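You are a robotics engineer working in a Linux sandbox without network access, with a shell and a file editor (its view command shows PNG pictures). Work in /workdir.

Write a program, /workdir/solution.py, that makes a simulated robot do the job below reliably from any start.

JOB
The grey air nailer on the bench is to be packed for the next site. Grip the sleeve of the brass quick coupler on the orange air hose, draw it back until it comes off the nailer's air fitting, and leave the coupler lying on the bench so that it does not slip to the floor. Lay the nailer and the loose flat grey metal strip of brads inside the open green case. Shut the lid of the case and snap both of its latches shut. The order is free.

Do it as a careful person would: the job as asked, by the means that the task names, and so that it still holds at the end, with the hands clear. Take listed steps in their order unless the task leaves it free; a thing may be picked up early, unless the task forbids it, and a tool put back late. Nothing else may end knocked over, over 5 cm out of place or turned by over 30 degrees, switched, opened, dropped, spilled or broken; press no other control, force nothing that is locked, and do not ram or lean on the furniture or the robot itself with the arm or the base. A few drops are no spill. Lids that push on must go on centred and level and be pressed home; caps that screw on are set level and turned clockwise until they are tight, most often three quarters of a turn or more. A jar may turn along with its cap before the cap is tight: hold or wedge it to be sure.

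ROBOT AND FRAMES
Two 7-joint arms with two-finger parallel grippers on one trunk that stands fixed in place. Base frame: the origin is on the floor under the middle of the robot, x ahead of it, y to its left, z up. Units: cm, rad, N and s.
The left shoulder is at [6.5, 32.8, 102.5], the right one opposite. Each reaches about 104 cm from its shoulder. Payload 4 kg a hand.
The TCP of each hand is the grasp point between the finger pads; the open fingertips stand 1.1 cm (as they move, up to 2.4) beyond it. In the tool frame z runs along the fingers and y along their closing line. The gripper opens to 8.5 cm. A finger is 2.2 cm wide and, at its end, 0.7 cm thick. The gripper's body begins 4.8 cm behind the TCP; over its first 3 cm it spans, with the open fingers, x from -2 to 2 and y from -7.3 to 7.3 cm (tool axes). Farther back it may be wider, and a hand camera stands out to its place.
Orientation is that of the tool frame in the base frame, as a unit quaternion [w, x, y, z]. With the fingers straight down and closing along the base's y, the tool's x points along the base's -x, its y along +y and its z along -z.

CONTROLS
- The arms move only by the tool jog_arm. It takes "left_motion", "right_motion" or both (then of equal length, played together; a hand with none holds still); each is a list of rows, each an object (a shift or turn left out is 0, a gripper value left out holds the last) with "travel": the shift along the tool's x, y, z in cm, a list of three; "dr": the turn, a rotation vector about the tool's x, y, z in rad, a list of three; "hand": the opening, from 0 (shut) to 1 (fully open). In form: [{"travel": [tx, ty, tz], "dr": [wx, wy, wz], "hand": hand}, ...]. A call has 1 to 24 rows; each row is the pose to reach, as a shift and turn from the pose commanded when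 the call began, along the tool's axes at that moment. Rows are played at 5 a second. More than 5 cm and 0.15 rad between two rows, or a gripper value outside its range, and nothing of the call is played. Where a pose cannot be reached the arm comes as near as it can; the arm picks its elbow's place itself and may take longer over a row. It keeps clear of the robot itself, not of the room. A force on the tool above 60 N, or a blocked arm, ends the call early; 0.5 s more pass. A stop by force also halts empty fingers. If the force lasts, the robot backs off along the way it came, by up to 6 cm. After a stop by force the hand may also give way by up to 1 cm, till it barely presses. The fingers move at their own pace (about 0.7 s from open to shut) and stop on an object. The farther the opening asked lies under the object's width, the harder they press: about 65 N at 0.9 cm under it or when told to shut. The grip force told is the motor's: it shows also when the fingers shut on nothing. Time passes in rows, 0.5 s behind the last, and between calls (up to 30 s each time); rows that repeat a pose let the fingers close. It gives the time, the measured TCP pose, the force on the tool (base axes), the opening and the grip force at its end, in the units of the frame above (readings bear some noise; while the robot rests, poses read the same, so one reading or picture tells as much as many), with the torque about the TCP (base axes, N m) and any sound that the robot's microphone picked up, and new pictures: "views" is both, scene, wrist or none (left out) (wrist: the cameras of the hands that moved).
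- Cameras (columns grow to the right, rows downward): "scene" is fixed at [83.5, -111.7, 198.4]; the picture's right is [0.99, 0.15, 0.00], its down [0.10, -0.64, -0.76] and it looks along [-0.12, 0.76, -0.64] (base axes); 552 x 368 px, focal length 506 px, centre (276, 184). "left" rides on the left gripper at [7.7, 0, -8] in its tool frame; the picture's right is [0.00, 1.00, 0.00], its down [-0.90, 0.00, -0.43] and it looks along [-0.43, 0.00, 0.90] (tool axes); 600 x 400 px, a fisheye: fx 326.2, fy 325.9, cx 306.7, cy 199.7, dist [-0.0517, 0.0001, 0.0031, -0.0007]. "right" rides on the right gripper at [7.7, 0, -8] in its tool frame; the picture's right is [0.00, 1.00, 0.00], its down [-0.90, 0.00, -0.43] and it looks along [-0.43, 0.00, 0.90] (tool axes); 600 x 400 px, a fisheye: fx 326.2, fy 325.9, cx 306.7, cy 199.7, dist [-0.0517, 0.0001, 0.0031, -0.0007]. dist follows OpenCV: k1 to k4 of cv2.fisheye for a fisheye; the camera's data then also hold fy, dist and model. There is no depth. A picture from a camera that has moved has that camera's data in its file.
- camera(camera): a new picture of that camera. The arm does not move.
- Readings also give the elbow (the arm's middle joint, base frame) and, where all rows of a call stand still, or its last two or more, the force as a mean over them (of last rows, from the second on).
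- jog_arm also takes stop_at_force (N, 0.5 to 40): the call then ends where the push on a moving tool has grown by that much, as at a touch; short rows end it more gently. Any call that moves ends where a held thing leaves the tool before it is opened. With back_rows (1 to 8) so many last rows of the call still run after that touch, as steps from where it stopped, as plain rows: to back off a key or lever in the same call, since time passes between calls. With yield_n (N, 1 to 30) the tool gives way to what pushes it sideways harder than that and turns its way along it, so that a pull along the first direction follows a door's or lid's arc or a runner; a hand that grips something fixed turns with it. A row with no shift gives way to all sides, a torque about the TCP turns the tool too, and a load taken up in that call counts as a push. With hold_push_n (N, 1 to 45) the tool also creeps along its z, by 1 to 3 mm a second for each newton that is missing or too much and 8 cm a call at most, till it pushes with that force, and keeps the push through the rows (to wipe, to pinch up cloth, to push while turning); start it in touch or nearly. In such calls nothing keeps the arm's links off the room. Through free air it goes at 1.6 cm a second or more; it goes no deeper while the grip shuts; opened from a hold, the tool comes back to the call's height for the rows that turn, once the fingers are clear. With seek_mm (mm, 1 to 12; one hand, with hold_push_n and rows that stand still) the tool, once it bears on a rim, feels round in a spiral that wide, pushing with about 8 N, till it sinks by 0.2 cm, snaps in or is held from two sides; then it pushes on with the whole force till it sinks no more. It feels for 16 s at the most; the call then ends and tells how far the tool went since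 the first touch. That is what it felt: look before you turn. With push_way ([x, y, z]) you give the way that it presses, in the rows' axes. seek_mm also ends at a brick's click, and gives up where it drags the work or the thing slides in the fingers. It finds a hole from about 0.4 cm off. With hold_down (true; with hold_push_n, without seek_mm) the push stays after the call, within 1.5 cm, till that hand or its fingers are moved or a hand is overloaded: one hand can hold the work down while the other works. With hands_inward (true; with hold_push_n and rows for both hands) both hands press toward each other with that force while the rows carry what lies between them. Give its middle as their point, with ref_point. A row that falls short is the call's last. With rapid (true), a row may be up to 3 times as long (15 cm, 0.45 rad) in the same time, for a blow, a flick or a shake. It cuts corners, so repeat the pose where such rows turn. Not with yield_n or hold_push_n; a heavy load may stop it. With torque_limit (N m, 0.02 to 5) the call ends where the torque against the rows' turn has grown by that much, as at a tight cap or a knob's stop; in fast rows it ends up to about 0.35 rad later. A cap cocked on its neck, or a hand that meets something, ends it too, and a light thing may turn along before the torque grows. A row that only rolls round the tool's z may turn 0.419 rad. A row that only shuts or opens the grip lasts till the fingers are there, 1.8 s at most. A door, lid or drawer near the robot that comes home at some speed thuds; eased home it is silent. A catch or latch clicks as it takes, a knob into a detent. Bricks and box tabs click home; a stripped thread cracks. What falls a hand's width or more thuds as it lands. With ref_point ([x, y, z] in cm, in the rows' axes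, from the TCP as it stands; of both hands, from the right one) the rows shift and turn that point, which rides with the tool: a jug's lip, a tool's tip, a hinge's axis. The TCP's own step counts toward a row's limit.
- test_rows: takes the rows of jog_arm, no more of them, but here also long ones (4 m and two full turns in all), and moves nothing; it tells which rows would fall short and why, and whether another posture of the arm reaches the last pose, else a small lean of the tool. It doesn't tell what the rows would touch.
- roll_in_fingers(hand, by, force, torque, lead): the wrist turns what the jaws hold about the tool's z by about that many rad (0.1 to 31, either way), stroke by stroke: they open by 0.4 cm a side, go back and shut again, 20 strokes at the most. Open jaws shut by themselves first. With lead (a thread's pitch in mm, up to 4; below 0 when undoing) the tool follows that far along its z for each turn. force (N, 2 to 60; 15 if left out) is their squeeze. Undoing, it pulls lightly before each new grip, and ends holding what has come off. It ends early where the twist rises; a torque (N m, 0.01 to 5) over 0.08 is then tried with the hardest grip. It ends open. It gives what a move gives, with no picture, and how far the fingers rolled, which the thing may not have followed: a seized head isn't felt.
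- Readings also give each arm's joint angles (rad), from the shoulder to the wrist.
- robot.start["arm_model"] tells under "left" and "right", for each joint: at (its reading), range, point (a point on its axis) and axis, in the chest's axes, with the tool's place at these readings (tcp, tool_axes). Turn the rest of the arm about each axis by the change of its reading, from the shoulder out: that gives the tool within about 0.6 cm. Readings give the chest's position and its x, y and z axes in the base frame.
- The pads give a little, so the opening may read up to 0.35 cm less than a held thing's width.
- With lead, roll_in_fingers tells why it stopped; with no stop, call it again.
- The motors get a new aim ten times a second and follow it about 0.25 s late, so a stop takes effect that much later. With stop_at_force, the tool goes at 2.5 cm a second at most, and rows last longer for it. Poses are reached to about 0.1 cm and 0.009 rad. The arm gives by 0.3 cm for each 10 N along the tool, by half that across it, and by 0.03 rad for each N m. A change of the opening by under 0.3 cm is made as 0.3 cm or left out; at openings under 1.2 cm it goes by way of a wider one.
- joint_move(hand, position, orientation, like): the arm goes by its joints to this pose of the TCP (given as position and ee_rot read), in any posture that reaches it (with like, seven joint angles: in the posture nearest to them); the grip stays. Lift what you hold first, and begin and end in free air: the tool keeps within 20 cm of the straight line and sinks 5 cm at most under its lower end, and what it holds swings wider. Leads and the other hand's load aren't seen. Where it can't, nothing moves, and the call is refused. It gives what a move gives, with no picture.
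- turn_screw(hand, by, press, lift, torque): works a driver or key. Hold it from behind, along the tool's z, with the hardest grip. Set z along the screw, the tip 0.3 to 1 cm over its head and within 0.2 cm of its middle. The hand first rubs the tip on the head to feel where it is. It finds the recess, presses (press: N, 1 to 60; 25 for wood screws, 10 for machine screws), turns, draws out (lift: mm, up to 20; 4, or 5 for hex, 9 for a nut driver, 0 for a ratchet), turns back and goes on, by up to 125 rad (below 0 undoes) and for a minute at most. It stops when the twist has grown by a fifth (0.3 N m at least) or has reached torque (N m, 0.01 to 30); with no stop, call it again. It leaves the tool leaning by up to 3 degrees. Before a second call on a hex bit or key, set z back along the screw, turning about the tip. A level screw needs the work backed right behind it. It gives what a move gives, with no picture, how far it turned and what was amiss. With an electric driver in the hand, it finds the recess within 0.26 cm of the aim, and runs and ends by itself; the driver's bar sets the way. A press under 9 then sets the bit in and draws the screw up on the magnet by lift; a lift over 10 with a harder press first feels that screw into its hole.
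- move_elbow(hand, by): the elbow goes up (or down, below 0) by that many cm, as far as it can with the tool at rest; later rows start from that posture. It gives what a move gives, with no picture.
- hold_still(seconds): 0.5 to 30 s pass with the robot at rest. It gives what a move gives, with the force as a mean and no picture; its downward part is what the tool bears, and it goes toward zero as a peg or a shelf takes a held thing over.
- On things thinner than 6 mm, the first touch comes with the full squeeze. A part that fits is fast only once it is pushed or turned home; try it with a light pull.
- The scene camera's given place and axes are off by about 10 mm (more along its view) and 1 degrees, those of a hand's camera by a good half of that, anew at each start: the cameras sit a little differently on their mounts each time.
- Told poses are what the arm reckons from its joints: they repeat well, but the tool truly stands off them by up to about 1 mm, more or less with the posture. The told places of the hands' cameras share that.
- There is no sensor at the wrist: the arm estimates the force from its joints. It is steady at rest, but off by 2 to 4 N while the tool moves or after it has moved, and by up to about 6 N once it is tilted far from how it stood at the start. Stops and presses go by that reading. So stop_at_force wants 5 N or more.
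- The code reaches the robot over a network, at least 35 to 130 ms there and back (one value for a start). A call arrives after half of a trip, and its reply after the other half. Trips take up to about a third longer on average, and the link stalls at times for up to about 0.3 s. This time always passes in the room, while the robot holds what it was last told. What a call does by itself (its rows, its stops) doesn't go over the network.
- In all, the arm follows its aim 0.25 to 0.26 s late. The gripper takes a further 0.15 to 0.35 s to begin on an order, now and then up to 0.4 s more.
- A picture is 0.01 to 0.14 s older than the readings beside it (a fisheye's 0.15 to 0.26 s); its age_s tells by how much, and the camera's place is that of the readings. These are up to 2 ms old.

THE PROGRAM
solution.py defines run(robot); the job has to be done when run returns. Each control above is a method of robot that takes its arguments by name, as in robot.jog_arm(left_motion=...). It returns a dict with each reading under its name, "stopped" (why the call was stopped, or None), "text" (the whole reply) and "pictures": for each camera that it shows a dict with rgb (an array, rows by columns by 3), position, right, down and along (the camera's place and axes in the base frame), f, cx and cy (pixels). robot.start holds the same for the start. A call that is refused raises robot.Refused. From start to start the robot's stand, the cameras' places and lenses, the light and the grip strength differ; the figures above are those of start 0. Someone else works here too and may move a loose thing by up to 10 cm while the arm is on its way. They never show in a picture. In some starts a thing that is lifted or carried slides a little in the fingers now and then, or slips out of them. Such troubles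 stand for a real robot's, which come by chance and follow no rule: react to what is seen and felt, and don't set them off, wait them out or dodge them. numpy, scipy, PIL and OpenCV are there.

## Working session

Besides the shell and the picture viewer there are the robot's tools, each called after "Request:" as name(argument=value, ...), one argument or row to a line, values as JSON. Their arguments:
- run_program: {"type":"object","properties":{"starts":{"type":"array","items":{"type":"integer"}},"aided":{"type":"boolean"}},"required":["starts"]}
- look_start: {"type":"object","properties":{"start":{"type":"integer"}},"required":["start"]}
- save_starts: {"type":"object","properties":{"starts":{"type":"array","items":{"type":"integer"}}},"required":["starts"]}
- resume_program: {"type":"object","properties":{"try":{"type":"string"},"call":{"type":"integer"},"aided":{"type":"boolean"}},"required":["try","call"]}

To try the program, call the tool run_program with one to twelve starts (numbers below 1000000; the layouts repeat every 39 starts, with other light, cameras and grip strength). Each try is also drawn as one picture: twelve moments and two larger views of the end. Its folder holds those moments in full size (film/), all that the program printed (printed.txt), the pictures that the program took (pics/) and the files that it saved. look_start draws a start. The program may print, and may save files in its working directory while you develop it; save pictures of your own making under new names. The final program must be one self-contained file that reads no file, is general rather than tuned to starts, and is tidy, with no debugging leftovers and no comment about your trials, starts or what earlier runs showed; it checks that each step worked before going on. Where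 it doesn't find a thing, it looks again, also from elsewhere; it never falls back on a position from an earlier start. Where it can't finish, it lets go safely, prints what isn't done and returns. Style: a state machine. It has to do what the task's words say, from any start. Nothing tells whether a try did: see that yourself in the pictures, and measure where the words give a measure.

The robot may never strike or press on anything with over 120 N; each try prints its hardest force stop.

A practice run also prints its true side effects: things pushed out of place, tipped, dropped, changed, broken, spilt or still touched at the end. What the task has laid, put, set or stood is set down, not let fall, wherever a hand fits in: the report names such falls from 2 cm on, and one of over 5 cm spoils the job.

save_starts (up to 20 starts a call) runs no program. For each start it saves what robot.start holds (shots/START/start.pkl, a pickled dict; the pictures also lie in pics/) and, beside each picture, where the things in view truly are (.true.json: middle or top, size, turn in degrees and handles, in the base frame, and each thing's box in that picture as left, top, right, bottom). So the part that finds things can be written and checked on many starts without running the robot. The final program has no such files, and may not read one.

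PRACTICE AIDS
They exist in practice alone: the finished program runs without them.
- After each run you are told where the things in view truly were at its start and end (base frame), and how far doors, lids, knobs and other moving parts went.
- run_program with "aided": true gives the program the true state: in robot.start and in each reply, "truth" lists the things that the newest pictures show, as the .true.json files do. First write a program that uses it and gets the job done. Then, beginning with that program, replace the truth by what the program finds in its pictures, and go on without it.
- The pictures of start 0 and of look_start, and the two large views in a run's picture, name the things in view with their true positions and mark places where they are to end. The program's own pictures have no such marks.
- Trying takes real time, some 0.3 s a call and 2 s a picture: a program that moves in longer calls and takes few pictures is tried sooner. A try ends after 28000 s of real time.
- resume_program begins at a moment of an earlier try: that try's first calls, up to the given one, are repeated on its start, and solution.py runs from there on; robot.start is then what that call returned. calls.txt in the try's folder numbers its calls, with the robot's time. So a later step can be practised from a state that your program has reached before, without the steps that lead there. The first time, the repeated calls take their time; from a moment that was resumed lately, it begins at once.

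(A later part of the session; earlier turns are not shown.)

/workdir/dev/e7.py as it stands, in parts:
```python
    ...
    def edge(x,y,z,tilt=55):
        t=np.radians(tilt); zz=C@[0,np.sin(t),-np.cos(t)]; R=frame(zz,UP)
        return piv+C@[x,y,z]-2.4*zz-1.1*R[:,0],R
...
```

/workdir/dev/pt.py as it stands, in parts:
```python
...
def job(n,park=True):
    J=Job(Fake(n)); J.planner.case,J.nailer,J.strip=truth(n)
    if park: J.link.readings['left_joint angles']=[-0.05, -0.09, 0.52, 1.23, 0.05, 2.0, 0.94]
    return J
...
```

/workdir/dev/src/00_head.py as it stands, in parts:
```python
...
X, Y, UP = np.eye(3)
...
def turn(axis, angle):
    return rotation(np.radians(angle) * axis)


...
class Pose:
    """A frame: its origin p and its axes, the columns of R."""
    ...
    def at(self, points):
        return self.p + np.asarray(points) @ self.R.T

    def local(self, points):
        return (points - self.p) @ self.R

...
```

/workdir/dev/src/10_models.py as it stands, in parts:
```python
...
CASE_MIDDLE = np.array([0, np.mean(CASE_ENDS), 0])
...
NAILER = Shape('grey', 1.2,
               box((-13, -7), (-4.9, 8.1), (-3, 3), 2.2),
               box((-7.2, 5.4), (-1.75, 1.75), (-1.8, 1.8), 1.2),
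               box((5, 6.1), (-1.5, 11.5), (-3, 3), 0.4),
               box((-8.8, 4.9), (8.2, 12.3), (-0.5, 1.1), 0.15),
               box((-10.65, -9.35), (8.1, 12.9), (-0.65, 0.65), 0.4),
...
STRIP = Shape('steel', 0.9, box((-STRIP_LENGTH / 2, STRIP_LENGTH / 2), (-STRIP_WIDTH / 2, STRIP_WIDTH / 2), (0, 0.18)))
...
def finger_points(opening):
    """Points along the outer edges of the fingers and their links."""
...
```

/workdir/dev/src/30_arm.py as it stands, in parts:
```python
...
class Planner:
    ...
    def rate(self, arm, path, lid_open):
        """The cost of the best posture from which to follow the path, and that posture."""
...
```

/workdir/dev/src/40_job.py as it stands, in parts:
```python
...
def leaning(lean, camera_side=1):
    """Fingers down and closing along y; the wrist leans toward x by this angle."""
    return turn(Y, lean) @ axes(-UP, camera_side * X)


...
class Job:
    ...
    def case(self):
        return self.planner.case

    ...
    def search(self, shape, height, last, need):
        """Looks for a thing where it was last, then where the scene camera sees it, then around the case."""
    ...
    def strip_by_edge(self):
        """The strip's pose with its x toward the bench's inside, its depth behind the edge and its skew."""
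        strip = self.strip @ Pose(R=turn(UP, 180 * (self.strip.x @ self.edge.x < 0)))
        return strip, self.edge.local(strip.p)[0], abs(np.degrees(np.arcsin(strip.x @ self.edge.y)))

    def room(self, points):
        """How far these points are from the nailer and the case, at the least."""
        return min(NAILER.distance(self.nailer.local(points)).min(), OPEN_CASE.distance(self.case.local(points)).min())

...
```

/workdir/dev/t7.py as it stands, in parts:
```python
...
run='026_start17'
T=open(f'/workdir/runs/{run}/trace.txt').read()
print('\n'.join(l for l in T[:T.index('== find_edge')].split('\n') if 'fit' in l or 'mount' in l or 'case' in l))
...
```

Request:
run_program(
  starts=[0,1,2,3,4,5],
  aided=true,
)

```text
start 0: the program ran to its end; ended at 165 s after 91 calls; force stops 0; side effects: none; picture: runs/035_start0/film.png
truly, at the start (base frame, cm): air hose coupler middle [44.6, 25.4, 93.0], turned -135.0 degrees; brad nailer middle [50.5, 13.9, 93.0], turned -135.0 degrees; sanding case middle [77.3, -14.4, 94.2], turned -27.0 degrees; brad strip middle [32.5, 15.6, 90.1], turned 135.0 degrees; sanding case lid middle [85.8, 2.4, 111.7], turned to 100.0 degrees (shut 0.0, open 100.0); sanding case latch middle [61.3, -21.9, 95.7], turned to 70.0 degrees (shut 0.0, open 70.0); sanding case latch middle [80.6, -31.7, 95.7], turned to 70.0 degrees (shut 0.0, open 70.0); nailer magazine cover middle [44.9, 10.5, 93.8], slid to 0.0 (shut 0.0, open 12.5); nailer trigger middle [52.7, 12.7, 93.0], slid to -0.0 (shut 0.0, open 0.7); driver bit middle [71.6, 34.6, 121.5], turned 43.0 degrees; driver bit middle [74.5, 30.6, 121.5], turned 42.0 degrees; nailer safety nose middle [48.8, 2.1, 93.0], slid to -0.0 (shut 0.0,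 open 0.7); driver bit middle [79.0, 26.2, 121.5], turned 21.0 degrees
truly, at the end (base frame, cm): air hose coupler middle [44.6, 25.4, 93.0], turned -135.0 degrees; brad nailer middle [50.5, 13.9, 93.0], turned -135.0 degrees; sanding case middle [77.3, -14.4, 94.2], turned -27.0 degrees; brad strip middle [72.7, -11.4, 90.5], turned -117.0 degrees; sanding case lid middle [85.8, 2.4, 111.7], turned to 100.0 degrees (shut 0.0, open 100.0); sanding case latch middle [61.3, -21.9, 95.7], turned to 70.0 degrees (shut 0.0, open 70.0); sanding case latch middle [80.6, -31.7, 95.7], turned to 70.0 degrees (shut 0.0, open 70.0)
truly, parts that move: sanding case lid turns from 0 (shut) to 100 (open) degrees: 100 at the start, 100 to 100 on the way, 100 at the end; sanding case latch turns from 0 (shut) to 70 (open) degrees: 70 at the start, 70 to 70 on the way, 70 at the end; sanding case latch turns from 0 (shut) to 70 (open) degrees: 70 at the start, 70 to 70 on the way, 70 at the end; nailer magazine cover slides from 0 (shut) to 125 (open) mm: 0 at the start, 0 to 0 on the way, 0 at the end; nailer trigger slides from 0 (shut) to 7 (open) mm: -0 at the start, -0 to -0 on the way, -0 at the end; nailer safety nose slides from 0 (shut) to 7 (open) mm: -0 at the start, -0 to -0 on the way, -0 at the end
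0 {'strip@slide_strip': (7, -7, 30), 'nailer@grip_nailer': (-6, 7, 20), 'case@shut_lid': (-6, 6, 10), 'held@stow_nailer': (1.5, 0, 0)}
grip_nailer: that is out of the right arm's reach
grip_nailer: that is out of the right arm's reach
grip_nailer: that is out of the right arm's reach
grip_nailer: that is out of the right arm's reach
grip_nailer: that is out of the right arm's reach
grip_nailer: that is out of the right arm's reach
grip_nailer: that is out of the right arm's reach
grip_nailer: that is out of the right arm's reach
grip_nailer: that is out of the right arm's reach
grip_nailer: that is out of the right arm's reach
grip_nailer: that is out of the right arm's reach
grip_nailer: that is out of the right arm's reach
not done: uncoupling, nailer, lid, left latch, right latch, coupler on the bench

start 1: the program ran to its end; ended at 289 s after 179 calls; force stops 0; side effects: none; picture: runs/035_start1/film.png
truly, at the start (base frame, cm): air hose coupler middle [44.5, -8.5, 93.0], turned -180.0 degrees; brad nailer middle [40.5, -20.9, 93.0], turned -180.0 degrees; sanding case middle [39.5, -59.8, 94.2], turned -72.0 degrees; brad strip middle [29.0, -7.0, 90.1], turned 90.0 degrees; sanding case lid middle [57.4, -54.0, 111.7], turned to 100.0 degrees (shut 0.0, open 100.0); sanding case latch middle [22.9, -53.9, 95.7], turned to 70.0 degrees (shut 0.0, open 70.0); sanding case latch middle [29.5, -74.4, 95.7], turned to 70.0 degrees (shut 0.0, open 70.0); nailer safety nose middle [31.0, -28.0, 93.0], slid to -0.0 (shut 0.0, open 0.7); nailer trigger middle [41.2, -23.3, 93.0], slid to -0.0 (shut 0.0, open 0.7); nailer magazine cover middle [34.2, -19.4, 93.8], slid to 0.0 (shut 0.0, open 12.5); driver bit middle [69.4, -32.3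, 121.5], turned -24.0 degrees; carpenter pencil middle [74.4, -43.4, 121.6], turned -88.0 degrees; carpenter pencil middle [68.5, -61.7, 121.6], turned -84.0 degrees
truly, at the end (base frame, cm): air hose coupler middle [44.3, -4.7, 91.4], turned -179.0 degrees; brad nailer middle [39.6, -54.7, 93.4], turned -162.0 degrees; sanding case middle [39.5, -59.8, 94.2], turned -72.0 degrees; sanding case lid middle [41.9, -59.0, 99.2], turned to -0.0 degrees (shut 0.0, open 100.0); sanding case latch middle [22.9, -53.9, 95.7], turned to 70.0 degrees (shut 0.0, open 70.0); sanding case latch middle [29.5, -74.4, 95.7], turned to 70.0 degrees (shut 0.0, open 70.0); nailer magazine cover middle [33.1, -55.2, 94.2], slid to 0.0 (shut 0.0, open 12.5); nailer safety nose middle [32.7, -64.4, 93.4], slid to -0.0 (shut 0.0, open 0.7)
truly, parts that move: sanding case lid turns from 0 (shut) to 100 (open) degrees: 100 at the start, -0 to 100 on the way, -0 at the end; sanding case latch turns from 0 (shut) to 70 (open) degrees: 70 at the start, 70 to 70 on the way, 70 at the end; sanding case latch turns from 0 (shut) to 70 (open) degrees: 70 at the start, 70 to 70 on the way, 70 at the end; nailer safety nose slides from 0 (shut) to 7 (open) mm: -0 at the start, -0 to -0 on the way, -0 at the end; nailer trigger slides from 0 (shut) to 7 (open) mm: -0 at the start, -0 to -0 on the way, -0 at the end; nailer magazine cover slides from 0 (shut) to 125 (open) mm: 0 at the start, 0 to 0 on the way, 0 at the end; sanding case latch turns from 0 (shut) to 70 (open) degrees: 70 at the start, 70 to 70 on the way, 70 at the end
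1 {'strip@stow_strip': (3, 8, 0), 'nailer@grip_nailer': (7, -7, -25), 'case@raise_latch': (6, 6, -10)}
stow_strip: the strip has moved
raise_latch: that is out of the right arm's reach
raise_latch: that is out of the right arm's reach
raise_latch: that is out of the right arm's reach
raise_latch: that is out of the right arm's reach
raise_latch: that is out of the right arm's reach
raise_latch: that is out of the right arm's reach
raise_latch: that is out of the right arm's reach
raise_latch: that is out of the right arm's reach
raise_latch: that is out of the right arm's reach
raise_latch: that is out of the right arm's reach
raise_latch: that is out of the right arm's reach
raise_latch: that is out of the right arm's reach
not done: left latch, right latch, coupler on the bench

start 2: the program ran to its end; ended at 165 s after 91 calls; force stops 0; side effects: none; picture: runs/035_start2/film.png
truly, at the start (base frame, cm): air hose coupler middle [41.0, 21.9, 93.0], turned -135.0 degrees; brad nailer middle [46.9, 10.3, 93.0], turned -135.0 degrees; sanding case middle [73.7, -17.9, 94.2], turned -27.0 degrees; brad strip middle [29.0, 12.0, 90.1], turned 135.0 degrees; sanding case lid middle [82.3, -1.1, 111.7], turned to 100.0 degrees (shut 0.0, open 100.0); sanding case latch middle [57.8, -25.5, 95.7], turned to 70.0 degrees (shut 0.0, open 70.0); sanding case latch middle [77.0, -35.3, 95.7], turned to 70.0 degrees (shut 0.0, open 70.0); driver bit middle [64.4, 33.5, 121.5], turned 46.0 degrees; driver bit middle [66.4, 32.7, 121.5], turned 34.0 degrees; driver bit middle [68.1, 31.0, 121.5], turned 43.0 degrees; nailer magazine cover middle [41.4, 7.0, 93.8], slid to 0.0 (shut 0.0, open 12.5); nailer trigger middle [49.2, 9.2, 93.0],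 slid to -0.0 (shut 0.0, open 0.7); driver bit middle [69.9, 29.4, 121.5], turned 40.0 degrees; driver bit middle [71.0, 27.1, 121.5], turned 42.0 degrees; driver bit middle [73.5, 25.9, 121.5], turned 64.0 degrees; nailer safety nose middle [45.3, -1.4, 93.0], slid to -0.0 (shut 0.0, open 0.7)
truly, at the end (base frame, cm): air hose coupler middle [41.0, 21.9, 93.0], turned -135.0 degrees; brad nailer middle [46.9, 10.3, 93.0], turned -135.0 degrees; sanding case middle [73.7, -17.9, 94.2], turned -27.0 degrees; brad strip middle [69.2, -15.0, 90.5], turned -117.0 degrees; sanding case lid middle [82.3, -1.1, 111.7], turned to 100.0 degrees (shut 0.0, open 100.0); sanding case latch middle [57.8, -25.5, 95.7], turned to 70.0 degrees (shut 0.0, open 70.0); sanding case latch middle [77.0, -35.3, 95.7], turned to 70.0 degrees (shut 0.0, open 70.0); driver bit middle [64.4, 33.5, 121.5], turned 46.0 degrees; driver bit middle [66.4, 32.7, 121.5], turned 34.0 degrees
truly, parts that move: sanding case lid turns from 0 (shut) to 100 (open) degrees: 100 at the start, 100 to 100 on the way, 100 at the end; sanding case latch turns from 0 (shut) to 70 (open) degrees: 70 at the start, 70 to 70 on the way, 70 at the end; sanding case latch turns from 0 (shut) to 70 (open) degrees: 70 at the start, 70 to 70 on the way, 70 at the end; nailer magazine cover slides from 0 (shut) to 125 (open) mm: 0 at the start, 0 to 0 on the way, 0 at the end; nailer trigger slides from 0 (shut) to 7 (open) mm: -0 at the start, -0 to -0 on the way, -0 at the end; nailer safety nose slides from 0 (shut) to 7 (open) mm: -0 at the start, -0 to -0 on the way, -0 at the end
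2 {'strip@find_edge': (7, 7, -40), 'nailer@grip_nailer': (0, 10, 0), 'case@stow_nailer': (0, 9, 8)}
grip_nailer: that is out of the right arm's reach
grip_nailer: that is out of the right arm's reach
grip_nailer: that is out of the right arm's reach
grip_nailer: that is out of the right arm's reach
grip_nailer: that is out of the right arm's reach
grip_nailer: that is out of the right arm's reach
grip_nailer: that is out of the right arm's reach
grip_nailer: that is out of the right arm's reach
grip_nailer: that is out of the right arm's reach
grip_nailer: that is out of the right arm's reach
grip_nailer: that is out of the right arm's reach
grip_nailer: that is out of the right arm's reach
not done: uncoupling, nailer, lid, left latch, right latch, coupler on the bench

start 3: the program ran to its end; ended at 457 s after 281 calls; force stops 0; side effects: none; picture: runs/035_start3/film.png
truly, at the start (base frame, cm): air hose coupler middle [44.6, 25.4, 93.0], turned -135.0 degrees; brad nailer middle [50.5, 13.9, 93.0], turned -135.0 degrees; sanding case middle [77.3, -14.4, 94.2], turned -27.0 degrees; brad strip middle [32.5, 15.6, 90.1], turned 135.0 degrees; sanding case lid middle [85.8, 2.4, 111.7], turned to 100.0 degrees (shut 0.0, open 100.0); sanding case latch middle [61.3, -21.9, 95.7], turned to 70.0 degrees (shut 0.0, open 70.0); sanding case latch middle [80.6, -31.7, 95.7], turned to 70.0 degrees (shut 0.0, open 70.0); nailer magazine cover middle [44.9, 10.5, 93.8], slid to 0.0 (shut 0.0, open 12.5); driver bit middle [67.9, 37.0, 121.5], turned 46.0 degrees; nailer trigger middle [52.7, 12.7, 93.0], slid to -0.0 (shut 0.0, open 0.7); driver bit middle [69.9, 36.2, 121.5], turned 34.0 degrees; driver bit middle [71.6, 34.6, 121.5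], turned 43.0 degrees; driver bit middle [73.4, 32.9, 121.5], turned 40.0 degrees; driver bit middle [74.5, 30.6, 121.5], turned 42.0 degrees; nailer safety nose middle [48.8, 2.1, 93.0], slid to -0.0 (shut 0.0, open 0.7); driver bit middle [77.0, 29.5, 121.5], turned 64.0 degrees
truly, at the end (base frame, cm): air hose coupler middle [41.8, 27.8, 91.4], turned -135.0 degrees; brad nailer middle [73.2, -9.7, 93.4], turned -27.0 degrees; sanding case middle [77.6, -14.2, 94.2], turned -27.0 degrees; sanding case lid middle [78.7, -11.9, 99.2], turned to -0.0 degrees (shut 0.0, open 100.0); sanding case latch middle [62.6, -19.9, 98.3], turned to 0.0 degrees (shut 0.0, open 70.0); sanding case latch middle [81.8, -29.7, 98.3], turned to 0.0 degrees (shut 0.0, open 70.0); driver bit middle [67.9, 37.0, 121.5], turned 46.0 degrees
truly, parts that move: sanding case lid turns from 0 (shut) to 100 (open) degrees: 100 at the start, -0 to 100 on the way, -0 at the end; sanding case latch turns from 0 (shut) to 70 (open) degrees: 70 at the start, 3.1 to 70 on the way, 3.1 at the end; sanding case latch turns from 0 (shut) to 70 (open) degrees: 70 at the start, 70 to 70 on the way, 70 at the end; nailer magazine cover slides from 0 (shut) to 125 (open) mm: 0 at the start, 0 to 0.1 on the way, 0.1 at the end; nailer trigger slides from 0 (shut) to 7 (open) mm: -0 at the start, -0 to -0 on the way, -0 at the end; nailer safety nose slides from 0 (shut) to 7 (open) mm: -0 at the start, -0 to -0 on the way, -0 at the end; sanding case latch turns from 0 (shut) to 70 (open) degrees: -0 at the start, -0 to -0 on the way, -0 at the end; sanding case latch turns from 0 (shut) to 70 (open) degrees: 70 at the start, 70 to 70 on the way, 70 at the end
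3 {'drop strip': (1, 0.5), 'drop handle': (2, 0.2)}
stow_strip: the strip is not between the fingers
the nailer is packed

start 4: the program ran to its end; ended at 359 s after 208 calls; force stops 0; side effects: brad strip is still touched; brad strip was dropped, not set down; brad strip was let fall 26 cm into its place; picture: runs/035_start4/film.png
truly, at the start (base frame, cm): air hose coupler middle [44.5, -8.5, 93.0], turned -180.0 degrees; brad nailer middle [40.5, -20.9, 93.0], turned -180.0 degrees; sanding case middle [39.5, -59.8, 94.2], turned -72.0 degrees; brad strip middle [29.0, -7.0, 90.1], turned 90.0 degrees; sanding case lid middle [57.4, -54.0, 111.7], turned to 100.0 degrees (shut 0.0, open 100.0); sanding case latch middle [22.9, -53.9, 95.7], turned to 70.0 degrees (shut 0.0, open 70.0); sanding case latch middle [29.5, -74.4, 95.7], turned to 70.0 degrees (shut 0.0, open 70.0); nailer safety nose middle [31.0, -28.0, 93.0], slid to -0.0 (shut 0.0, open 0.7); nailer trigger middle [41.2, -23.3, 93.0], slid to -0.0 (shut 0.0, open 0.7); nailer magazine cover middle [34.2, -19.4, 93.8], slid to 0.0 (shut 0.0, open 12.5); driver bit middle [69.3, -35.4, 121.5], turned 7.0 degrees; driver bit middle [69.4, -32.3, 121.5], turned -24.0 degrees; driver bit middle [69.3, -26.1, 121.5], turned -3.0 degrees; driver bit middle [70.3, -28.6, 121.5], turned 19.0 degrees; driver bit middle [70.2, -23.6, 121.5], turned -5.0 degrees; driver bit middle [70.1, -21.2, 121.5], turned -2.0 degrees
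truly, at the end (base frame, cm): air hose coupler middle [44.5, -8.5, 93.0], turned -180.0 degrees; brad nailer middle [40.5, -20.9, 93.0], turned -180.0 degrees; sanding case middle [39.5, -59.8, 94.2], turned -72.0 degrees; brad strip middle [6.6, -22.1, 74.1], turned -148.0 degrees; sanding case lid middle [57.4, -54.0, 111.7], turned to 100.0 degrees (shut 0.0, open 100.0); sanding case latch middle [22.9, -53.9, 95.7], turned to 70.0 degrees (shut 0.0, open 70.0); sanding case latch middle [29.5, -74.4, 95.7], turned to 70.0 degrees (shut 0.0, open 70.0); nailer safety nose middle [31.0, -28.0, 93.0], slid to -0.0 (shut 0.0, open 0.7); nailer magazine cover middle [34.2, -19.4, 93.8], slid to -0.0 (shut 0.0, open 12.5); nailer trigger middle [41.2, -23.3, 93.0], slid to -0.0 (shut 0.0, open 0.7)
truly, parts that move: sanding case lid turns from 0 (shut) to 100 (open) degrees: 100 at the start, 100 to 100 on the way, 100 at the end; sanding case latch turns from 0 (shut) to 70 (open) degrees: 70 at the start, 70 to 70 on the way, 70 at the end; sanding case latch turns from 0 (shut) to 70 (open) degrees: 70 at the start, 70 to 70 on the way, 70 at the end; nailer safety nose slides from 0 (shut) to 7 (open) mm: -0 at the start, -0 to -0 on the way, -0 at the end; nailer trigger slides from 0 (shut) to 7 (open) mm: -0 at the start, -0 to -0 on the way, -0 at the end; nailer magazine cover slides from 0 (shut) to 125 (open) mm: 0 at the start, 0 to 0 on the way, -0 at the end; banding iron switch turns from 0 (shut) to 50 (open) degrees: 0 at the start, 0 to 0 on the way, 0 at the end
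4 {'drop strip': (2, 0.15), 'drop handle': (2, 0.6)}
stow_strip: the strip is not between the fingers
slide_strip: the strip has moved
slide_strip: the strip has moved
slide_strip: it is nowhere to be seen
slide_strip: the right arm has no free route
slide_strip: joint_move was refused: it found no way there; nothing moved
slide_strip: it is nowhere to be seen
slide_strip: it is nowhere to be seen
slide_strip: the right arm has no free route
slide_strip: the right arm has no free route
not done: strip, uncoupling, nailer, lid, left latch, right latch, coupler on the bench

start 5: the program ran to its end; ended at 557 s after 337 calls; force stops 0; side effects: none; picture: runs/035_start5/film.png
truly, at the start (base frame, cm): air hose coupler middle [41.0, 21.9, 93.0], turned -135.0 degrees; brad nailer middle [46.9, 10.3, 93.0], turned -135.0 degrees; sanding case middle [73.7, -17.9, 94.2], turned -27.0 degrees; brad strip middle [29.0, 12.0, 90.1], turned 135.0 degrees; sanding case lid middle [82.3, -1.1, 111.7], turned to 100.0 degrees (shut 0.0, open 100.0); sanding case latch middle [57.8, -25.5, 95.7], turned to 70.0 degrees (shut 0.0, open 70.0); sanding case latch middle [77.0, -35.3, 95.7], turned to 70.0 degrees (shut 0.0, open 70.0); driver bit middle [64.4, 33.5, 121.5], turned 46.0 degrees; driver bit middle [66.4, 32.7, 121.5], turned 34.0 degrees; driver bit middle [68.1, 31.0, 121.5], turned 43.0 degrees; nailer magazine cover middle [41.4, 7.0, 93.8], slid to 0.0 (shut 0.0, open 12.5); nailer trigger middle [49.2, 9.2, 93.0], slid to -0.0 (shut 0.0, open 0.7); driver bit middle [69.9, 29.4, 121.5], turned 40.0 degrees; driver bit middle [71.0, 27.1, 121.5], turned 42.0 degrees; driver bit middle [73.5, 25.9, 121.5], turned 64.0 degrees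; nailer safety nose middle [45.3, -1.4, 93.0], slid to -0.0 (shut 0.0, open 0.7)
truly, at the end (base frame, cm): air hose coupler middle [38.1, 24.6, 91.4], turned -135.0 degrees; brad nailer middle [69.5, -13.1, 93.4], turned -27.0 degrees; sanding case middle [74.0, -17.7, 94.2], turned -27.0 degrees; sanding case lid middle [75.1, -15.5, 99.2], turned to -0.0 degrees (shut 0.0, open 100.0); sanding case latch middle [59.0, -23.4, 98.3], turned to 0.0 degrees (shut 0.0, open 70.0); sanding case latch middle [78.2, -33.2, 98.3], turned to 0.0 degrees (shut 0.0, open 70.0); driver bit middle [64.4, 33.5, 121.5], turned 46.0 degrees; driver bit middle [66.4, 32.7, 121.5], turned 34.0 degrees
truly, parts that move: sanding case lid turns from 0 (shut) to 100 (open) degrees: 100 at the start, -0 to 100 on the way, -0 at the end; sanding case latch turns from 0 (shut) to 70 (open) degrees: 70 at the start, 4.4 to 70 on the way, 4.4 at the end; sanding case latch turns from 0 (shut) to 70 (open) degrees: 70 at the start, 70 to 70 on the way, 70 at the end; nailer magazine cover slides from 0 (shut) to 125 (open) mm: 0 at the start, 0 to 0.5 on the way, 0.5 at the end; nailer trigger slides from 0 (shut) to 7 (open) mm: -0 at the start, -0 to -0 on the way, -0 at the end; nailer safety nose slides from 0 (shut) to 7 (open) mm: -0 at the start, -0 to -0 on the way, -0 at the end; sanding case latch turns from 0 (shut) to 70 (open) degrees: 2.1 at the start, -0 to 2.1 on the way, -0 at the end; sanding case latch turns from 0 (shut) to 70 (open) degrees: 70 at the start, 70 to 70 on the way, 70 at the end
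5 {'drop strip': (2, 0.6), 'drop handle': (3, 1.0)}
stow_strip: the strip is not between the fingers
slide_strip: the strip has moved
stow_nailer: the handle is not between the fingers
the nailer is packed
```

```bash
cd /workdir && cat dev/dist.py; for s in 3 5; do echo "--- $s"; grep -n -E "^==|FAULT|SETBACK|truth brad|fit |heard" runs/035_start$s/trace.txt | awk '/FAULT/{f=1} f' | cut -c1-150 | awk '/== shut_lid/{exit} 1' | grep -v "truth" | head -70; done
```

```text
import sys,re,glob,numpy as np
for pat in sys.argv[1:]:
  for d in sorted(glob.glob(f'/workdir/runs/{pat}*')):
    st='';last={};ev=[];first=True;hand=None;rel={}
    for l in open(d+'/trace.txt'):
        m=re.match(r'== (\w+)',l)
        if m: st=m[1]
        m=re.search(r' r p=\[([^]]*)\].* w=(\S+) g=(\S+)',l)
        if m: hand=np.array(eval(m[1])); g=float(m[3])
        m=re.match(r'\s+truth (.*?) \[(.*)\] (\S+) (\S+)',l)
        if m:
            k=m[1]; p=np.array(eval(m[2]))
            free={'brad strip':('slide_strip','stow_strip'),'brad nailer':('stow_nailer','uncouple'),'air hose coupler':('uncouple',),'sanding case':()}[k]
            if k in last and st not in free and np.linalg.norm(p-last[k])>1.2: ev.append((st,k,(p-last[k]).round(1).tolist()))
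            last[k]=p
            if st in('stow_strip','stow_nailer') and k.split()[1]==st[5:] and g>8: rel.setdefault(k,[]).append((round(float(np.linalg.norm((p-hand)[:2])),1),round(float((p-hand)[2]),1)))
    print(d[14:],ev,{k:np.ptp(v,axis=0).round(1).tolist() for k,v in rel.items()})
--- 3
110:** FAULT drop strip 1 5 of 11
116:!! SETBACK stow_strip the strip is not between the fingers
117:== let_go after call 79 clock 143.2 cpu 9
120:== slide_strip after call 81 clock 147.6 cpu 9
125:    fit STRIP n=1 score 0.79 [28.46 16.39 89.63] yaw 37.2 tilt 0.0 err [-1.34 -0.91 -0.37] 0.2
130:    fit STRIP n=1 score 0.60 [28.18 16.25 89.63] yaw 37.6 tilt 0.0 err [-1.62 -1.05 -0.37] 0.6
140:== slide_strip after call 95 clock 167.7 cpu 10
145:    fit STRIP n=1 score 1.00 [29.33 17.03 89.63] yaw 40.4 tilt 0.0 err [-0.07  0.03 -0.37] 0.4
150:    fit STRIP n=1 score 0.72 [29.31 17.11 89.63] yaw 40.9 tilt 0.0 err [-0.09  0.11 -0.37] 0.9
159:== slide_strip after call 109 clock 185.5 cpu 10
164:    fit STRIP n=1 score 0.93 [28.03 15.54 89.63] yaw 44.2 tilt 0.0 err [-0.07  0.04 -0.37] 0.2
165:== stow_strip after call 113 clock 190.3 cpu 10
167:    fit OPEN_CASE n=1 score 0.78 [84.81 -0.09 89.63] yaw -26.7 tilt 0.0 err [ 0.3   0.16 -0.37] 0.3
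172:    fit STRIP n=1 score 0.90 [28.02 15.43 89.63] yaw 44.2 tilt 0.0 err [-0.08 -0.07 -0.37] 0.2
183:    fit OPEN_CASE n=1 score 0.75 [84.68  0.   89.63] yaw -26.9 tilt 0.0 err [ 0.17  0.25 -0.37] 0.1
192:    fit STRIP n=1 score 1.00 [ 72.69 -11.26  90.03] yaw 61.2 tilt 0.0 err [-0.11  0.04 -0.37] 0.2
193:== grip_nailer after call 133 clock 219.8 cpu 10
199:    fit NAILER n=1 score 0.88 [51.09 18.85 92.65] yaw 135.3 tilt 0.0 err [-0.18  0.07 -0.35] 0.3
203:    fit NAILER n=1 score 0.51 [51.04 18.84 92.65] yaw 135.8 tilt 0.0 err [-0.23  0.06 -0.35] 0.8
207:== uncouple after call 143 clock 241.4 cpu 11
217:      >> ['heard: pop']
238:== stow_nailer after call 158 clock 270.8 cpu 11
240:    fit OPEN_CASE n=1 score 0.77 [84.79 -0.09 89.63] yaw -26.8 tilt 0.0 err [ 0.28  0.16 -0.37] 0.2
243:** FAULT drop handle 2 4 of 20
256:    fit NAILER n=1 score 0.51 [ 44.39   1.09 101.61] yaw -117.1 tilt 0.2 err [-0.13 -0.14 -0.49] -0.1
258:    fit OPEN_CASE n=1 score 0.68 [84.85 -0.11 89.63] yaw -26.9 tilt 0.0 err [ 0.34  0.14 -0.37] 0.1
269:    fit NAILER n=1 score 0.64 [ 67.83 -10.71  93.03] yaw -116.9 tilt 0.0 err [-0.19 -0.15 -0.37] 0.1
--- 5
113:** FAULT drop strip 2 10 of 18
119:!! SETBACK stow_strip the strip is not between the fingers
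120:== let_go after call 81 clock 150.9 cpu 10
121:== slide_strip after call 81 clock 150.9 cpu 10
126:    fit STRIP n=8 score 0.75 [ 51.03 -18.79  90.12] yaw 134.7 tilt 0.0 err [ -1.47 -14.99   0.12] -25.3
131:    fit STRIP n=1 score 0.07 [ 50.51 -18.61  90.12] yaw 134.6 tilt 0.0 err [ -1.99 -14.81   0.12] -25.4
132:!! SETBACK slide_strip the strip has moved
133:== let_go after call 89 clock 161.7 cpu 11
137:== slide_strip after call 92 clock 168.6 cpu 11
142:    fit STRIP n=1 score 0.00 [ 50.89 -18.93  90.12] yaw 134.5 tilt 0.0 err [ -1.61 -15.13   0.12] -25.5
143:    fit STRIP n=8 score 0.47 [ 41.68 -10.01  90.12] yaw 137.3 tilt 0.0 err [-10.82  -6.21   0.12] -22.7
147:    fit STRIP n=8 score 0.48 [ 57.89 -30.41  90.12] yaw -111.0 tilt 0.0 err [  5.39 -26.61   0.12] 89.0
149:    fit STRIP n=8 score 0.75 [51.08 -3.32 90.12] yaw -20.0 tilt 0.0 err [-1.42  0.48  0.12] -0.0
153:    fit STRIP n=8 score 0.73 [52.68 -3.67 90.12] yaw 160.2 tilt 0.0 err [0.18 0.13 0.12] 0.2
157:    fit STRIP n=8 score 0.93 [52.64 -3.72 90.12] yaw -20.2 tilt 0.0 err [0.14 0.08 0.12] -0.2
162:    fit STRIP n=1 score 0.92 [52.67 -3.81 90.12] yaw -19.9 tilt 0.0 err [ 0.17 -0.01  0.12] 0.1
172:== slide_strip after call 118 clock 208.2 cpu 16
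178:    fit STRIP n=1 score 0.77 [49.52 -8.04 90.12] yaw 44.0 tilt 0.0 err [ 0.12 -0.04  0.12] -0.0
183:    fit STRIP n=1 score 0.60 [48.74 -8.85 90.12] yaw 44.0 tilt 0.0 err [-0.66 -0.85  0.12] -0.0
192:== slide_strip after call 133 clock 227.1 cpu 16
197:    fit STRIP n=1 score 0.84 [47.75 -9.66 90.12] yaw 45.1 tilt 0.0 err [ 0.05 -0.06  0.12] -0.9
202:    fit STRIP n=1 score 0.70 [47.83 -9.65 90.12] yaw 45.1 tilt 0.0 err [ 0.13 -0.05  0.12] -0.9
211:== slide_strip after call 147 clock 244.3 cpu 17
216:    fit STRIP n=1 score 0.82 [ 46.96 -10.4   90.12] yaw 45.0 tilt 0.0 err [ 0.06 -0.    0.12] 0.0
217:== stow_strip after call 151 clock 248.9 cpu 17
219:    fit OPEN_CASE n=1 score 0.75 [81.25 -3.68 90.12] yaw -27.0 tilt 0.0 err [0.34 0.07 0.12] -0.0
224:    fit STRIP n=1 score 0.85 [ 46.95 -10.44  90.12] yaw 45.2 tilt 0.0 err [ 0.05 -0.04  0.12] 0.2
234:    fit OPEN_CASE n=1 score 0.77 [81.25 -3.65 90.12] yaw -27.0 tilt 0.0 err [0.34 0.1  0.12] 0.0
243:    fit STRIP n=1 score 0.93 [ 69.35 -14.85  90.52] yaw 63.3 tilt 0.0 err [ 0.15 -0.05  0.12] 0.3
244:== grip_nailer after call 171 clock 277.4 cpu 17
250:    fit NAILER n=1 score 0.77 [47.72 15.34 93.02] yaw 135.2 tilt 0.0 err [0.05 0.16 0.02] 0.2
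254:    fit NAILER n=1 score 0.58 [47.7  15.33 93.02] yaw 135.2 tilt 0.0 err [0.03 0.15 0.02] 0.2
257:== uncouple after call 181 clock 299.7 cpu 18
277:      >> ['heard: pop']
301:== stow_nailer after call 200 clock 340.6 cpu 18
303:    fit OPEN_CASE n=1 score 0.76 [81.24 -3.67 90.12] yaw -26.8 tilt 0.0 err [0.33 0.08 0.12] 0.2
308:** FAULT drop handle 3 2 of 2
312:      >> ['heard: thud']
315:!! SETBACK stow_nailer the handle is not between the fingers
316:== let_go after call 207 clock 353.0 cpu 18
317:== grip_nailer after call 207 clock 353.0 cpu 18
322:    fit NAILER n=8 score 0.71 [39.15 -1.23 93.12] yaw -122.1 tilt 0.0 err [0.08 0.11 0.12] -0.1
327:    fit NAILER n=1 score 0.58 [39.1  -1.43 93.12] yaw -121.9 tilt 0.0 err [ 0.03 -0.09  0.12] 0.1
328:    fit NAILER n=8 score 0.58 [39.08 -1.46 93.12] yaw -121.7 tilt 0.0 err [ 0.01 -0.12  0.12] 0.3
332:    fit NAILER n=1 score 0.42 [39.26 -1.4  93.12] yaw -121.6 tilt 0.0 err [ 0.18 -0.07  0.12] 0.4
334:== stow_nailer after call 220 clock 374.3 cpu 19
336:    fit OPEN_CASE n=1 score 0.77 [81.25 -3.7  90.12] yaw -26.9 tilt 0.0 err [0.34 0.06 0.12] 0.1
343:    fit NAILER n=1 score 0.48 [ 40.78  -2.4  104.17] yaw -116.9 tilt 3.0 err [ 0.06 -0.03 -0.43] 0.1
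345:    fit OPEN_CASE n=1 score 0.69 [81.21 -3.63 90.12] yaw -27.2 tilt 0.0 err [0.3  0.12 0.12] -0.2
356:    fit NAILER n=1 score 0.55 [ 64.43 -14.23  93.52] yaw -117.1 tilt 0.0 err [-0.09 -0.16  0.12] -0.1
357:    fit NAILER n=8 score 0.55 [ 64.42 -14.25  93.52] yaw -117.0 tilt 0.0 err [-0.1  -0.18  0.12] -0.0
```

```bash
cd /workdir && cat dev/pt.py | head -60; grep -E "plan|^==" runs/035_start0/trace.txt | tail -12;  grep -E "plan|^==" runs/035_start1/trace.txt | tail -8; grep -E "edge \[|case \[" runs/035_start[012]/trace.txt
```

```text
import glob,json,sys,time,pickle
exec(''.join(open(f).read() for f in sorted(glob.glob('/workdir/dev/src/*.py'))))
np.set_printoptions(precision=2,suppress=True,linewidth=200)
class Fake:
    class Refused(Exception): pass
    def __init__(s,n): s.start=pickle.load(open(f'/workdir/shots/{n}/start.pkl','rb'))
def tcase(t):
    R=turn(UP,t['yaw']); return Pose(np.array([*t['centre'][:2],90])+15.88*R[:,1],R)
def tnailer(t):
    R=turn(UP,t['yaw']-90); return Pose(np.array(t['centre'])-4*R[:,1]+2.9*R[:,0],R)
def tstrip(t): return Pose([*t['centre'][:2],t['centre'][2]-0.1],turn(UP,t['yaw']))
def truth(s):
    T={t['name']:t for t in json.load(open(f'/workdir/shots/{s}/pics/000_scene.true.json'))['things']}
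    return tcase(T['sanding case']),tnailer(T['brad nailer']),(tstrip(T['brad strip']) if 'brad strip' in T else None)
def job(n,park=True):
    J=Job(Fake(n)); J.planner.case,J.nailer,J.strip=truth(n)
    if park: J.link.readings['left_joint angles']=[-0.05, -0.09, 0.52, 1.23, 0.05, 2.0, 0.94]
    return J
def wr(arm,pose): return norm(pose.back(arm.hand_length).p-arm.shoulder)
== grip_nailer after call 89 clock 159.1 cpu 10
    plan right [inf, inf, inf, inf]
== let_go after call 89 clock 159.1 cpu 10
== grip_nailer after call 89 clock 159.1 cpu 10
    plan right [inf, inf, inf, inf]
== let_go after call 89 clock 159.1 cpu 10
== grip_nailer after call 89 clock 159.1 cpu 10
    plan right [inf, inf, inf, inf]
== let_go after call 89 clock 159.1 cpu 10
== let_go after call 89 clock 159.1 cpu 10
== withdraw after call 89 clock 159.1 cpu 10
    plan right [3.2, 3.4, 3.0]
== let_go after call 178 clock 285.4 cpu 13
== next_latch after call 178 clock 285.4 cpu 13
== raise_latch after call 178 clock 285.4 cpu 13
    plan right [120.9, 228.4, inf]
== let_go after call 178 clock 285.4 cpu 13
== let_go after call 178 clock 285.4 cpu 13
== withdraw after call 178 clock 285.4 cpu 13
    plan right [3.1, 3.3, 3.0]
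runs/035_start0/trace.txt:      truth sanding case [77.3, -14.4, 94.2] -27.0 0
runs/035_start0/trace.txt:    case [84.71 -0.11 89.81] yaw -26.9 tilt 0.0 err [ 0.2   0.14 -0.19] 0.1 nailer [51.28 18.85 92.77] yaw 135.2 tilt 0.0 err [ 0.    0.08 -0.23] 0.2
runs/035_start0/trace.txt:    edge [30.52 10.57 89.81] yaw 45.0 tilt 0.0
runs/035_start1/trace.txt:      truth sanding case [39.5, -59.8, 94.2] -72.0 0
runs/035_start1/trace.txt:    case [ 54.53 -54.97  90.13] yaw -72.0 tilt 0.0 err [-0.08 -0.08  0.13] 0.0 nailer [ 44.36 -17.99  93.16] yaw 90.1 tilt 0.0 err [-0.14  0.01  0.16] 0.1
runs/035_start1/trace.txt:    edge [24.02 -9.73 90.13] yaw -0.2 tilt 0.0
runs/035_start2/trace.txt:      truth sanding case [73.7, -17.9, 94.2] -27.0 0
runs/035_start2/trace.txt:    case [81.13 -3.59 89.65] yaw -26.7 tilt 0.0 err [ 0.22  0.16 -0.35] 0.3 nailer [47.64 15.26 92.63] yaw 135.4 tilt 0.0 err [-0.04  0.08 -0.37] 0.4
runs/035_start2/trace.txt:    edge [26.76  7.23 89.65] yaw 44.9 tilt 0.0
```

```bash
cd /workdir && cat > dev/r1.py <<'EOF'
exec(open('/workdir/dev/pt.py').read())
class Stop(Exception): pass
def trial(J, state):
    def begin(arm, options, moves_lid=False):
        c = min(J.planner.rate(arm, path, J.planner.lid_open and not moves_lid)[0] + pen for pen, path, tag in options)
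        raise Stop(c)
    J.planner.begin = begin
    J.find_case = lambda *a: None
    try: getattr(J, state)()
    except Stop as s: return s.args[0]
if __name__ == '__main__':
  for n in (0,1,2):
    print('layout', n, 'nailer moved: rows radius 5,10; columns direction 0..315')
    for r in (5, 10):
        row = []
        for a in range(0, 360, 45):
            J = job(n); J.strip = J.case @ Pose((-9 * (1 if n != 1 else 1), -15.5, 0.4), turn(UP, 90))
            J.nailer = J.nailer + r * turn(UP, a) @ X
            row.append(round(trial(J, 'grip_nailer'), 1))
        print(row)
EOF
time python3 dev/r1.py
```

```text
layout 0 nailer moved: rows radius 5,10; columns direction 0..315
[np.float64(inf), np.float64(inf), np.float64(inf), np.float64(9.3), np.float64(10.1), np.float64(10.7), np.float64(9.8), np.float64(9.2)]
[np.float64(inf), np.float64(inf), np.float64(inf), np.float64(11.7), np.float64(10.4), np.float64(8.8), np.float64(9.9), np.float64(9.4)]
layout 1 nailer moved: rows radius 5,10; columns direction 0..315
[np.float64(4.6), np.float64(4.7), np.float64(4.7), np.float64(4.6), np.float64(4.6), np.float64(4.6), np.float64(4.6), np.float64(4.6)]
[np.float64(14.7), np.float64(5.8), np.float64(4.7), np.float64(4.6), np.float64(5.7), np.float64(5.4), np.float64(5.1), np.float64(5.6)]
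layout 2 nailer moved: rows radius 5,10; columns direction 0..315
[np.float64(8.6), np.float64(8.8), np.float64(8.6), np.float64(8.8), np.float64(8.5), np.float64(8.5), np.float64(8.5), np.float64(8.5)]
[np.float64(inf), np.float64(inf), np.float64(inf), np.float64(8.6), np.float64(8.5), np.float64(8.5), np.float64(8.5), np.float64(9.4)]
real	0m11.802s
user	0m11.781s
sys	0m0.092s
```

```bash
cd /workdir && for s in 034_start3939 034_start118291 034_start146879; do grep -E "edge \[|case \[" runs/$s/trace.txt; awk '/== stow_strip/{f=1} f&&/fit STRIP/{print;exit}' runs/$s/trace.txt; done
cat > dev/r2.py <<'EOF'
exec(open('/workdir/dev/pt.py').read())
import re
for n, run in ((0,'034_start3939'),(1,'034_start118291'),(2,'034_start146879')):
    J = job(n); t = open(f'/workdir/runs/{run}/trace.txt').read()
    def pose(m): return Pose([float(v) for v in m[1].split()], turn(UP, float(m[2])))
    J.edge = pose(re.search(r'edge \[(.*?)\] yaw (\S+)', t))
    J.strip = pose(re.search(r'fit STRIP.*?\[(.*?)\] yaw (\S+)', t[t.index('== stow_strip'):]))
    strip, depth, skew = J.strip_by_edge()
    grip = Pose((-depth - 1.7, 0, 1.5), leaning(0))
    print(n, depth, skew, J.edge.local(J.nailer.at(NAILER.corners)).min(0), J.edge.local(J.nailer.at(NAILER.corners)).max(0), J.edge.local(strip.p), J.edge.local(J.case.at(CASE_MIDDLE)))
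    for k in range(0, 11):
        p = strip + k * J.edge.x + 2 * UP
        print(k, round(J.room(p.at(STRIP.solids[0].beads)), 1), round(J.room((p @ grip).at(finger_points(3.2))), 1))
EOF
python3 dev/r2.py
```

```text
    case [84.76 -0.16 89.71] yaw -26.9 tilt 0.0  nailer [51.28 18.76 92.91] yaw 135.1 tilt 0.0 
    edge [30.56 10.45 89.71] yaw 44.9 tilt 0.0
    fit STRIP n=1 score 0.90 [28.49 15.14 89.71] yaw 44.9 tilt 0.0 
    case [ 54.69 -54.99  89.87] yaw -71.7 tilt 0.0  nailer [ 44.38 -17.97  93.08] yaw 90.1 tilt 0.0 
    edge [24.02 -9.77 89.87] yaw 0.1 tilt 0.0
    fit STRIP n=1 score 0.93 [25.66 -4.85 89.87] yaw 0.7 tilt 0.0 
    case [81.11 -3.62 89.83] yaw -27.0 tilt 0.0  nailer [47.74 15.31 92.84] yaw 135.1 tilt 0.0 
    edge [26.75  7.23 89.83] yaw 45.2 tilt 0.0
    fit STRIP n=1 score 0.90 [24.63 11.69 89.83] yaw 45.7 tilt 0.0 
0 1.8442742023932397 6.40888873760596e-16 [  7.67 -21.73   0.29] [25.47 -2.62  6.29] [1.84 4.78 0.  ] [ 18.02 -49.79   0.29]
0 6.4 9.2
1 6.0 8.3
2 5.8 7.4
3 5.8 6.5
4 5.8 5.6
5 5.8 4.7
6 5.8 3.9
7 5.8 3.0
8 5.8 2.4
9 5.8 2.1
10 5.8 2.0
1 1.648584517698012 0.6000000000000001 [  7.55 -21.27   0.13] [25.35 -2.15  6.13] [1.65 4.92 0.  ] [ 17.85 -49.26   0.13]
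0 6.1 9.0
1 5.8 8.1
2 5.5 7.2
3 5.5 6.3
4 5.5 5.4
5 5.5 4.5
6 5.5 3.6
7 5.5 2.8
8 5.5 2.1
9 5.4 1.8
10 5.4 1.7
2 1.6708609598300612 0.5000000000000008 [  7.45 -22.26   0.17] [25.25 -3.11  6.17] [1.67 4.65 0.  ] [ 17.71 -50.23   0.17]
0 6.7 9.1
1 6.4 8.3
2 6.2 7.4
3 6.2 6.5
4 6.2 5.6
5 6.2 4.7
6 6.2 3.8
7 6.2 3.0
8 6.1 2.7
9 6.1 2.4
10 6.1 2.4
```

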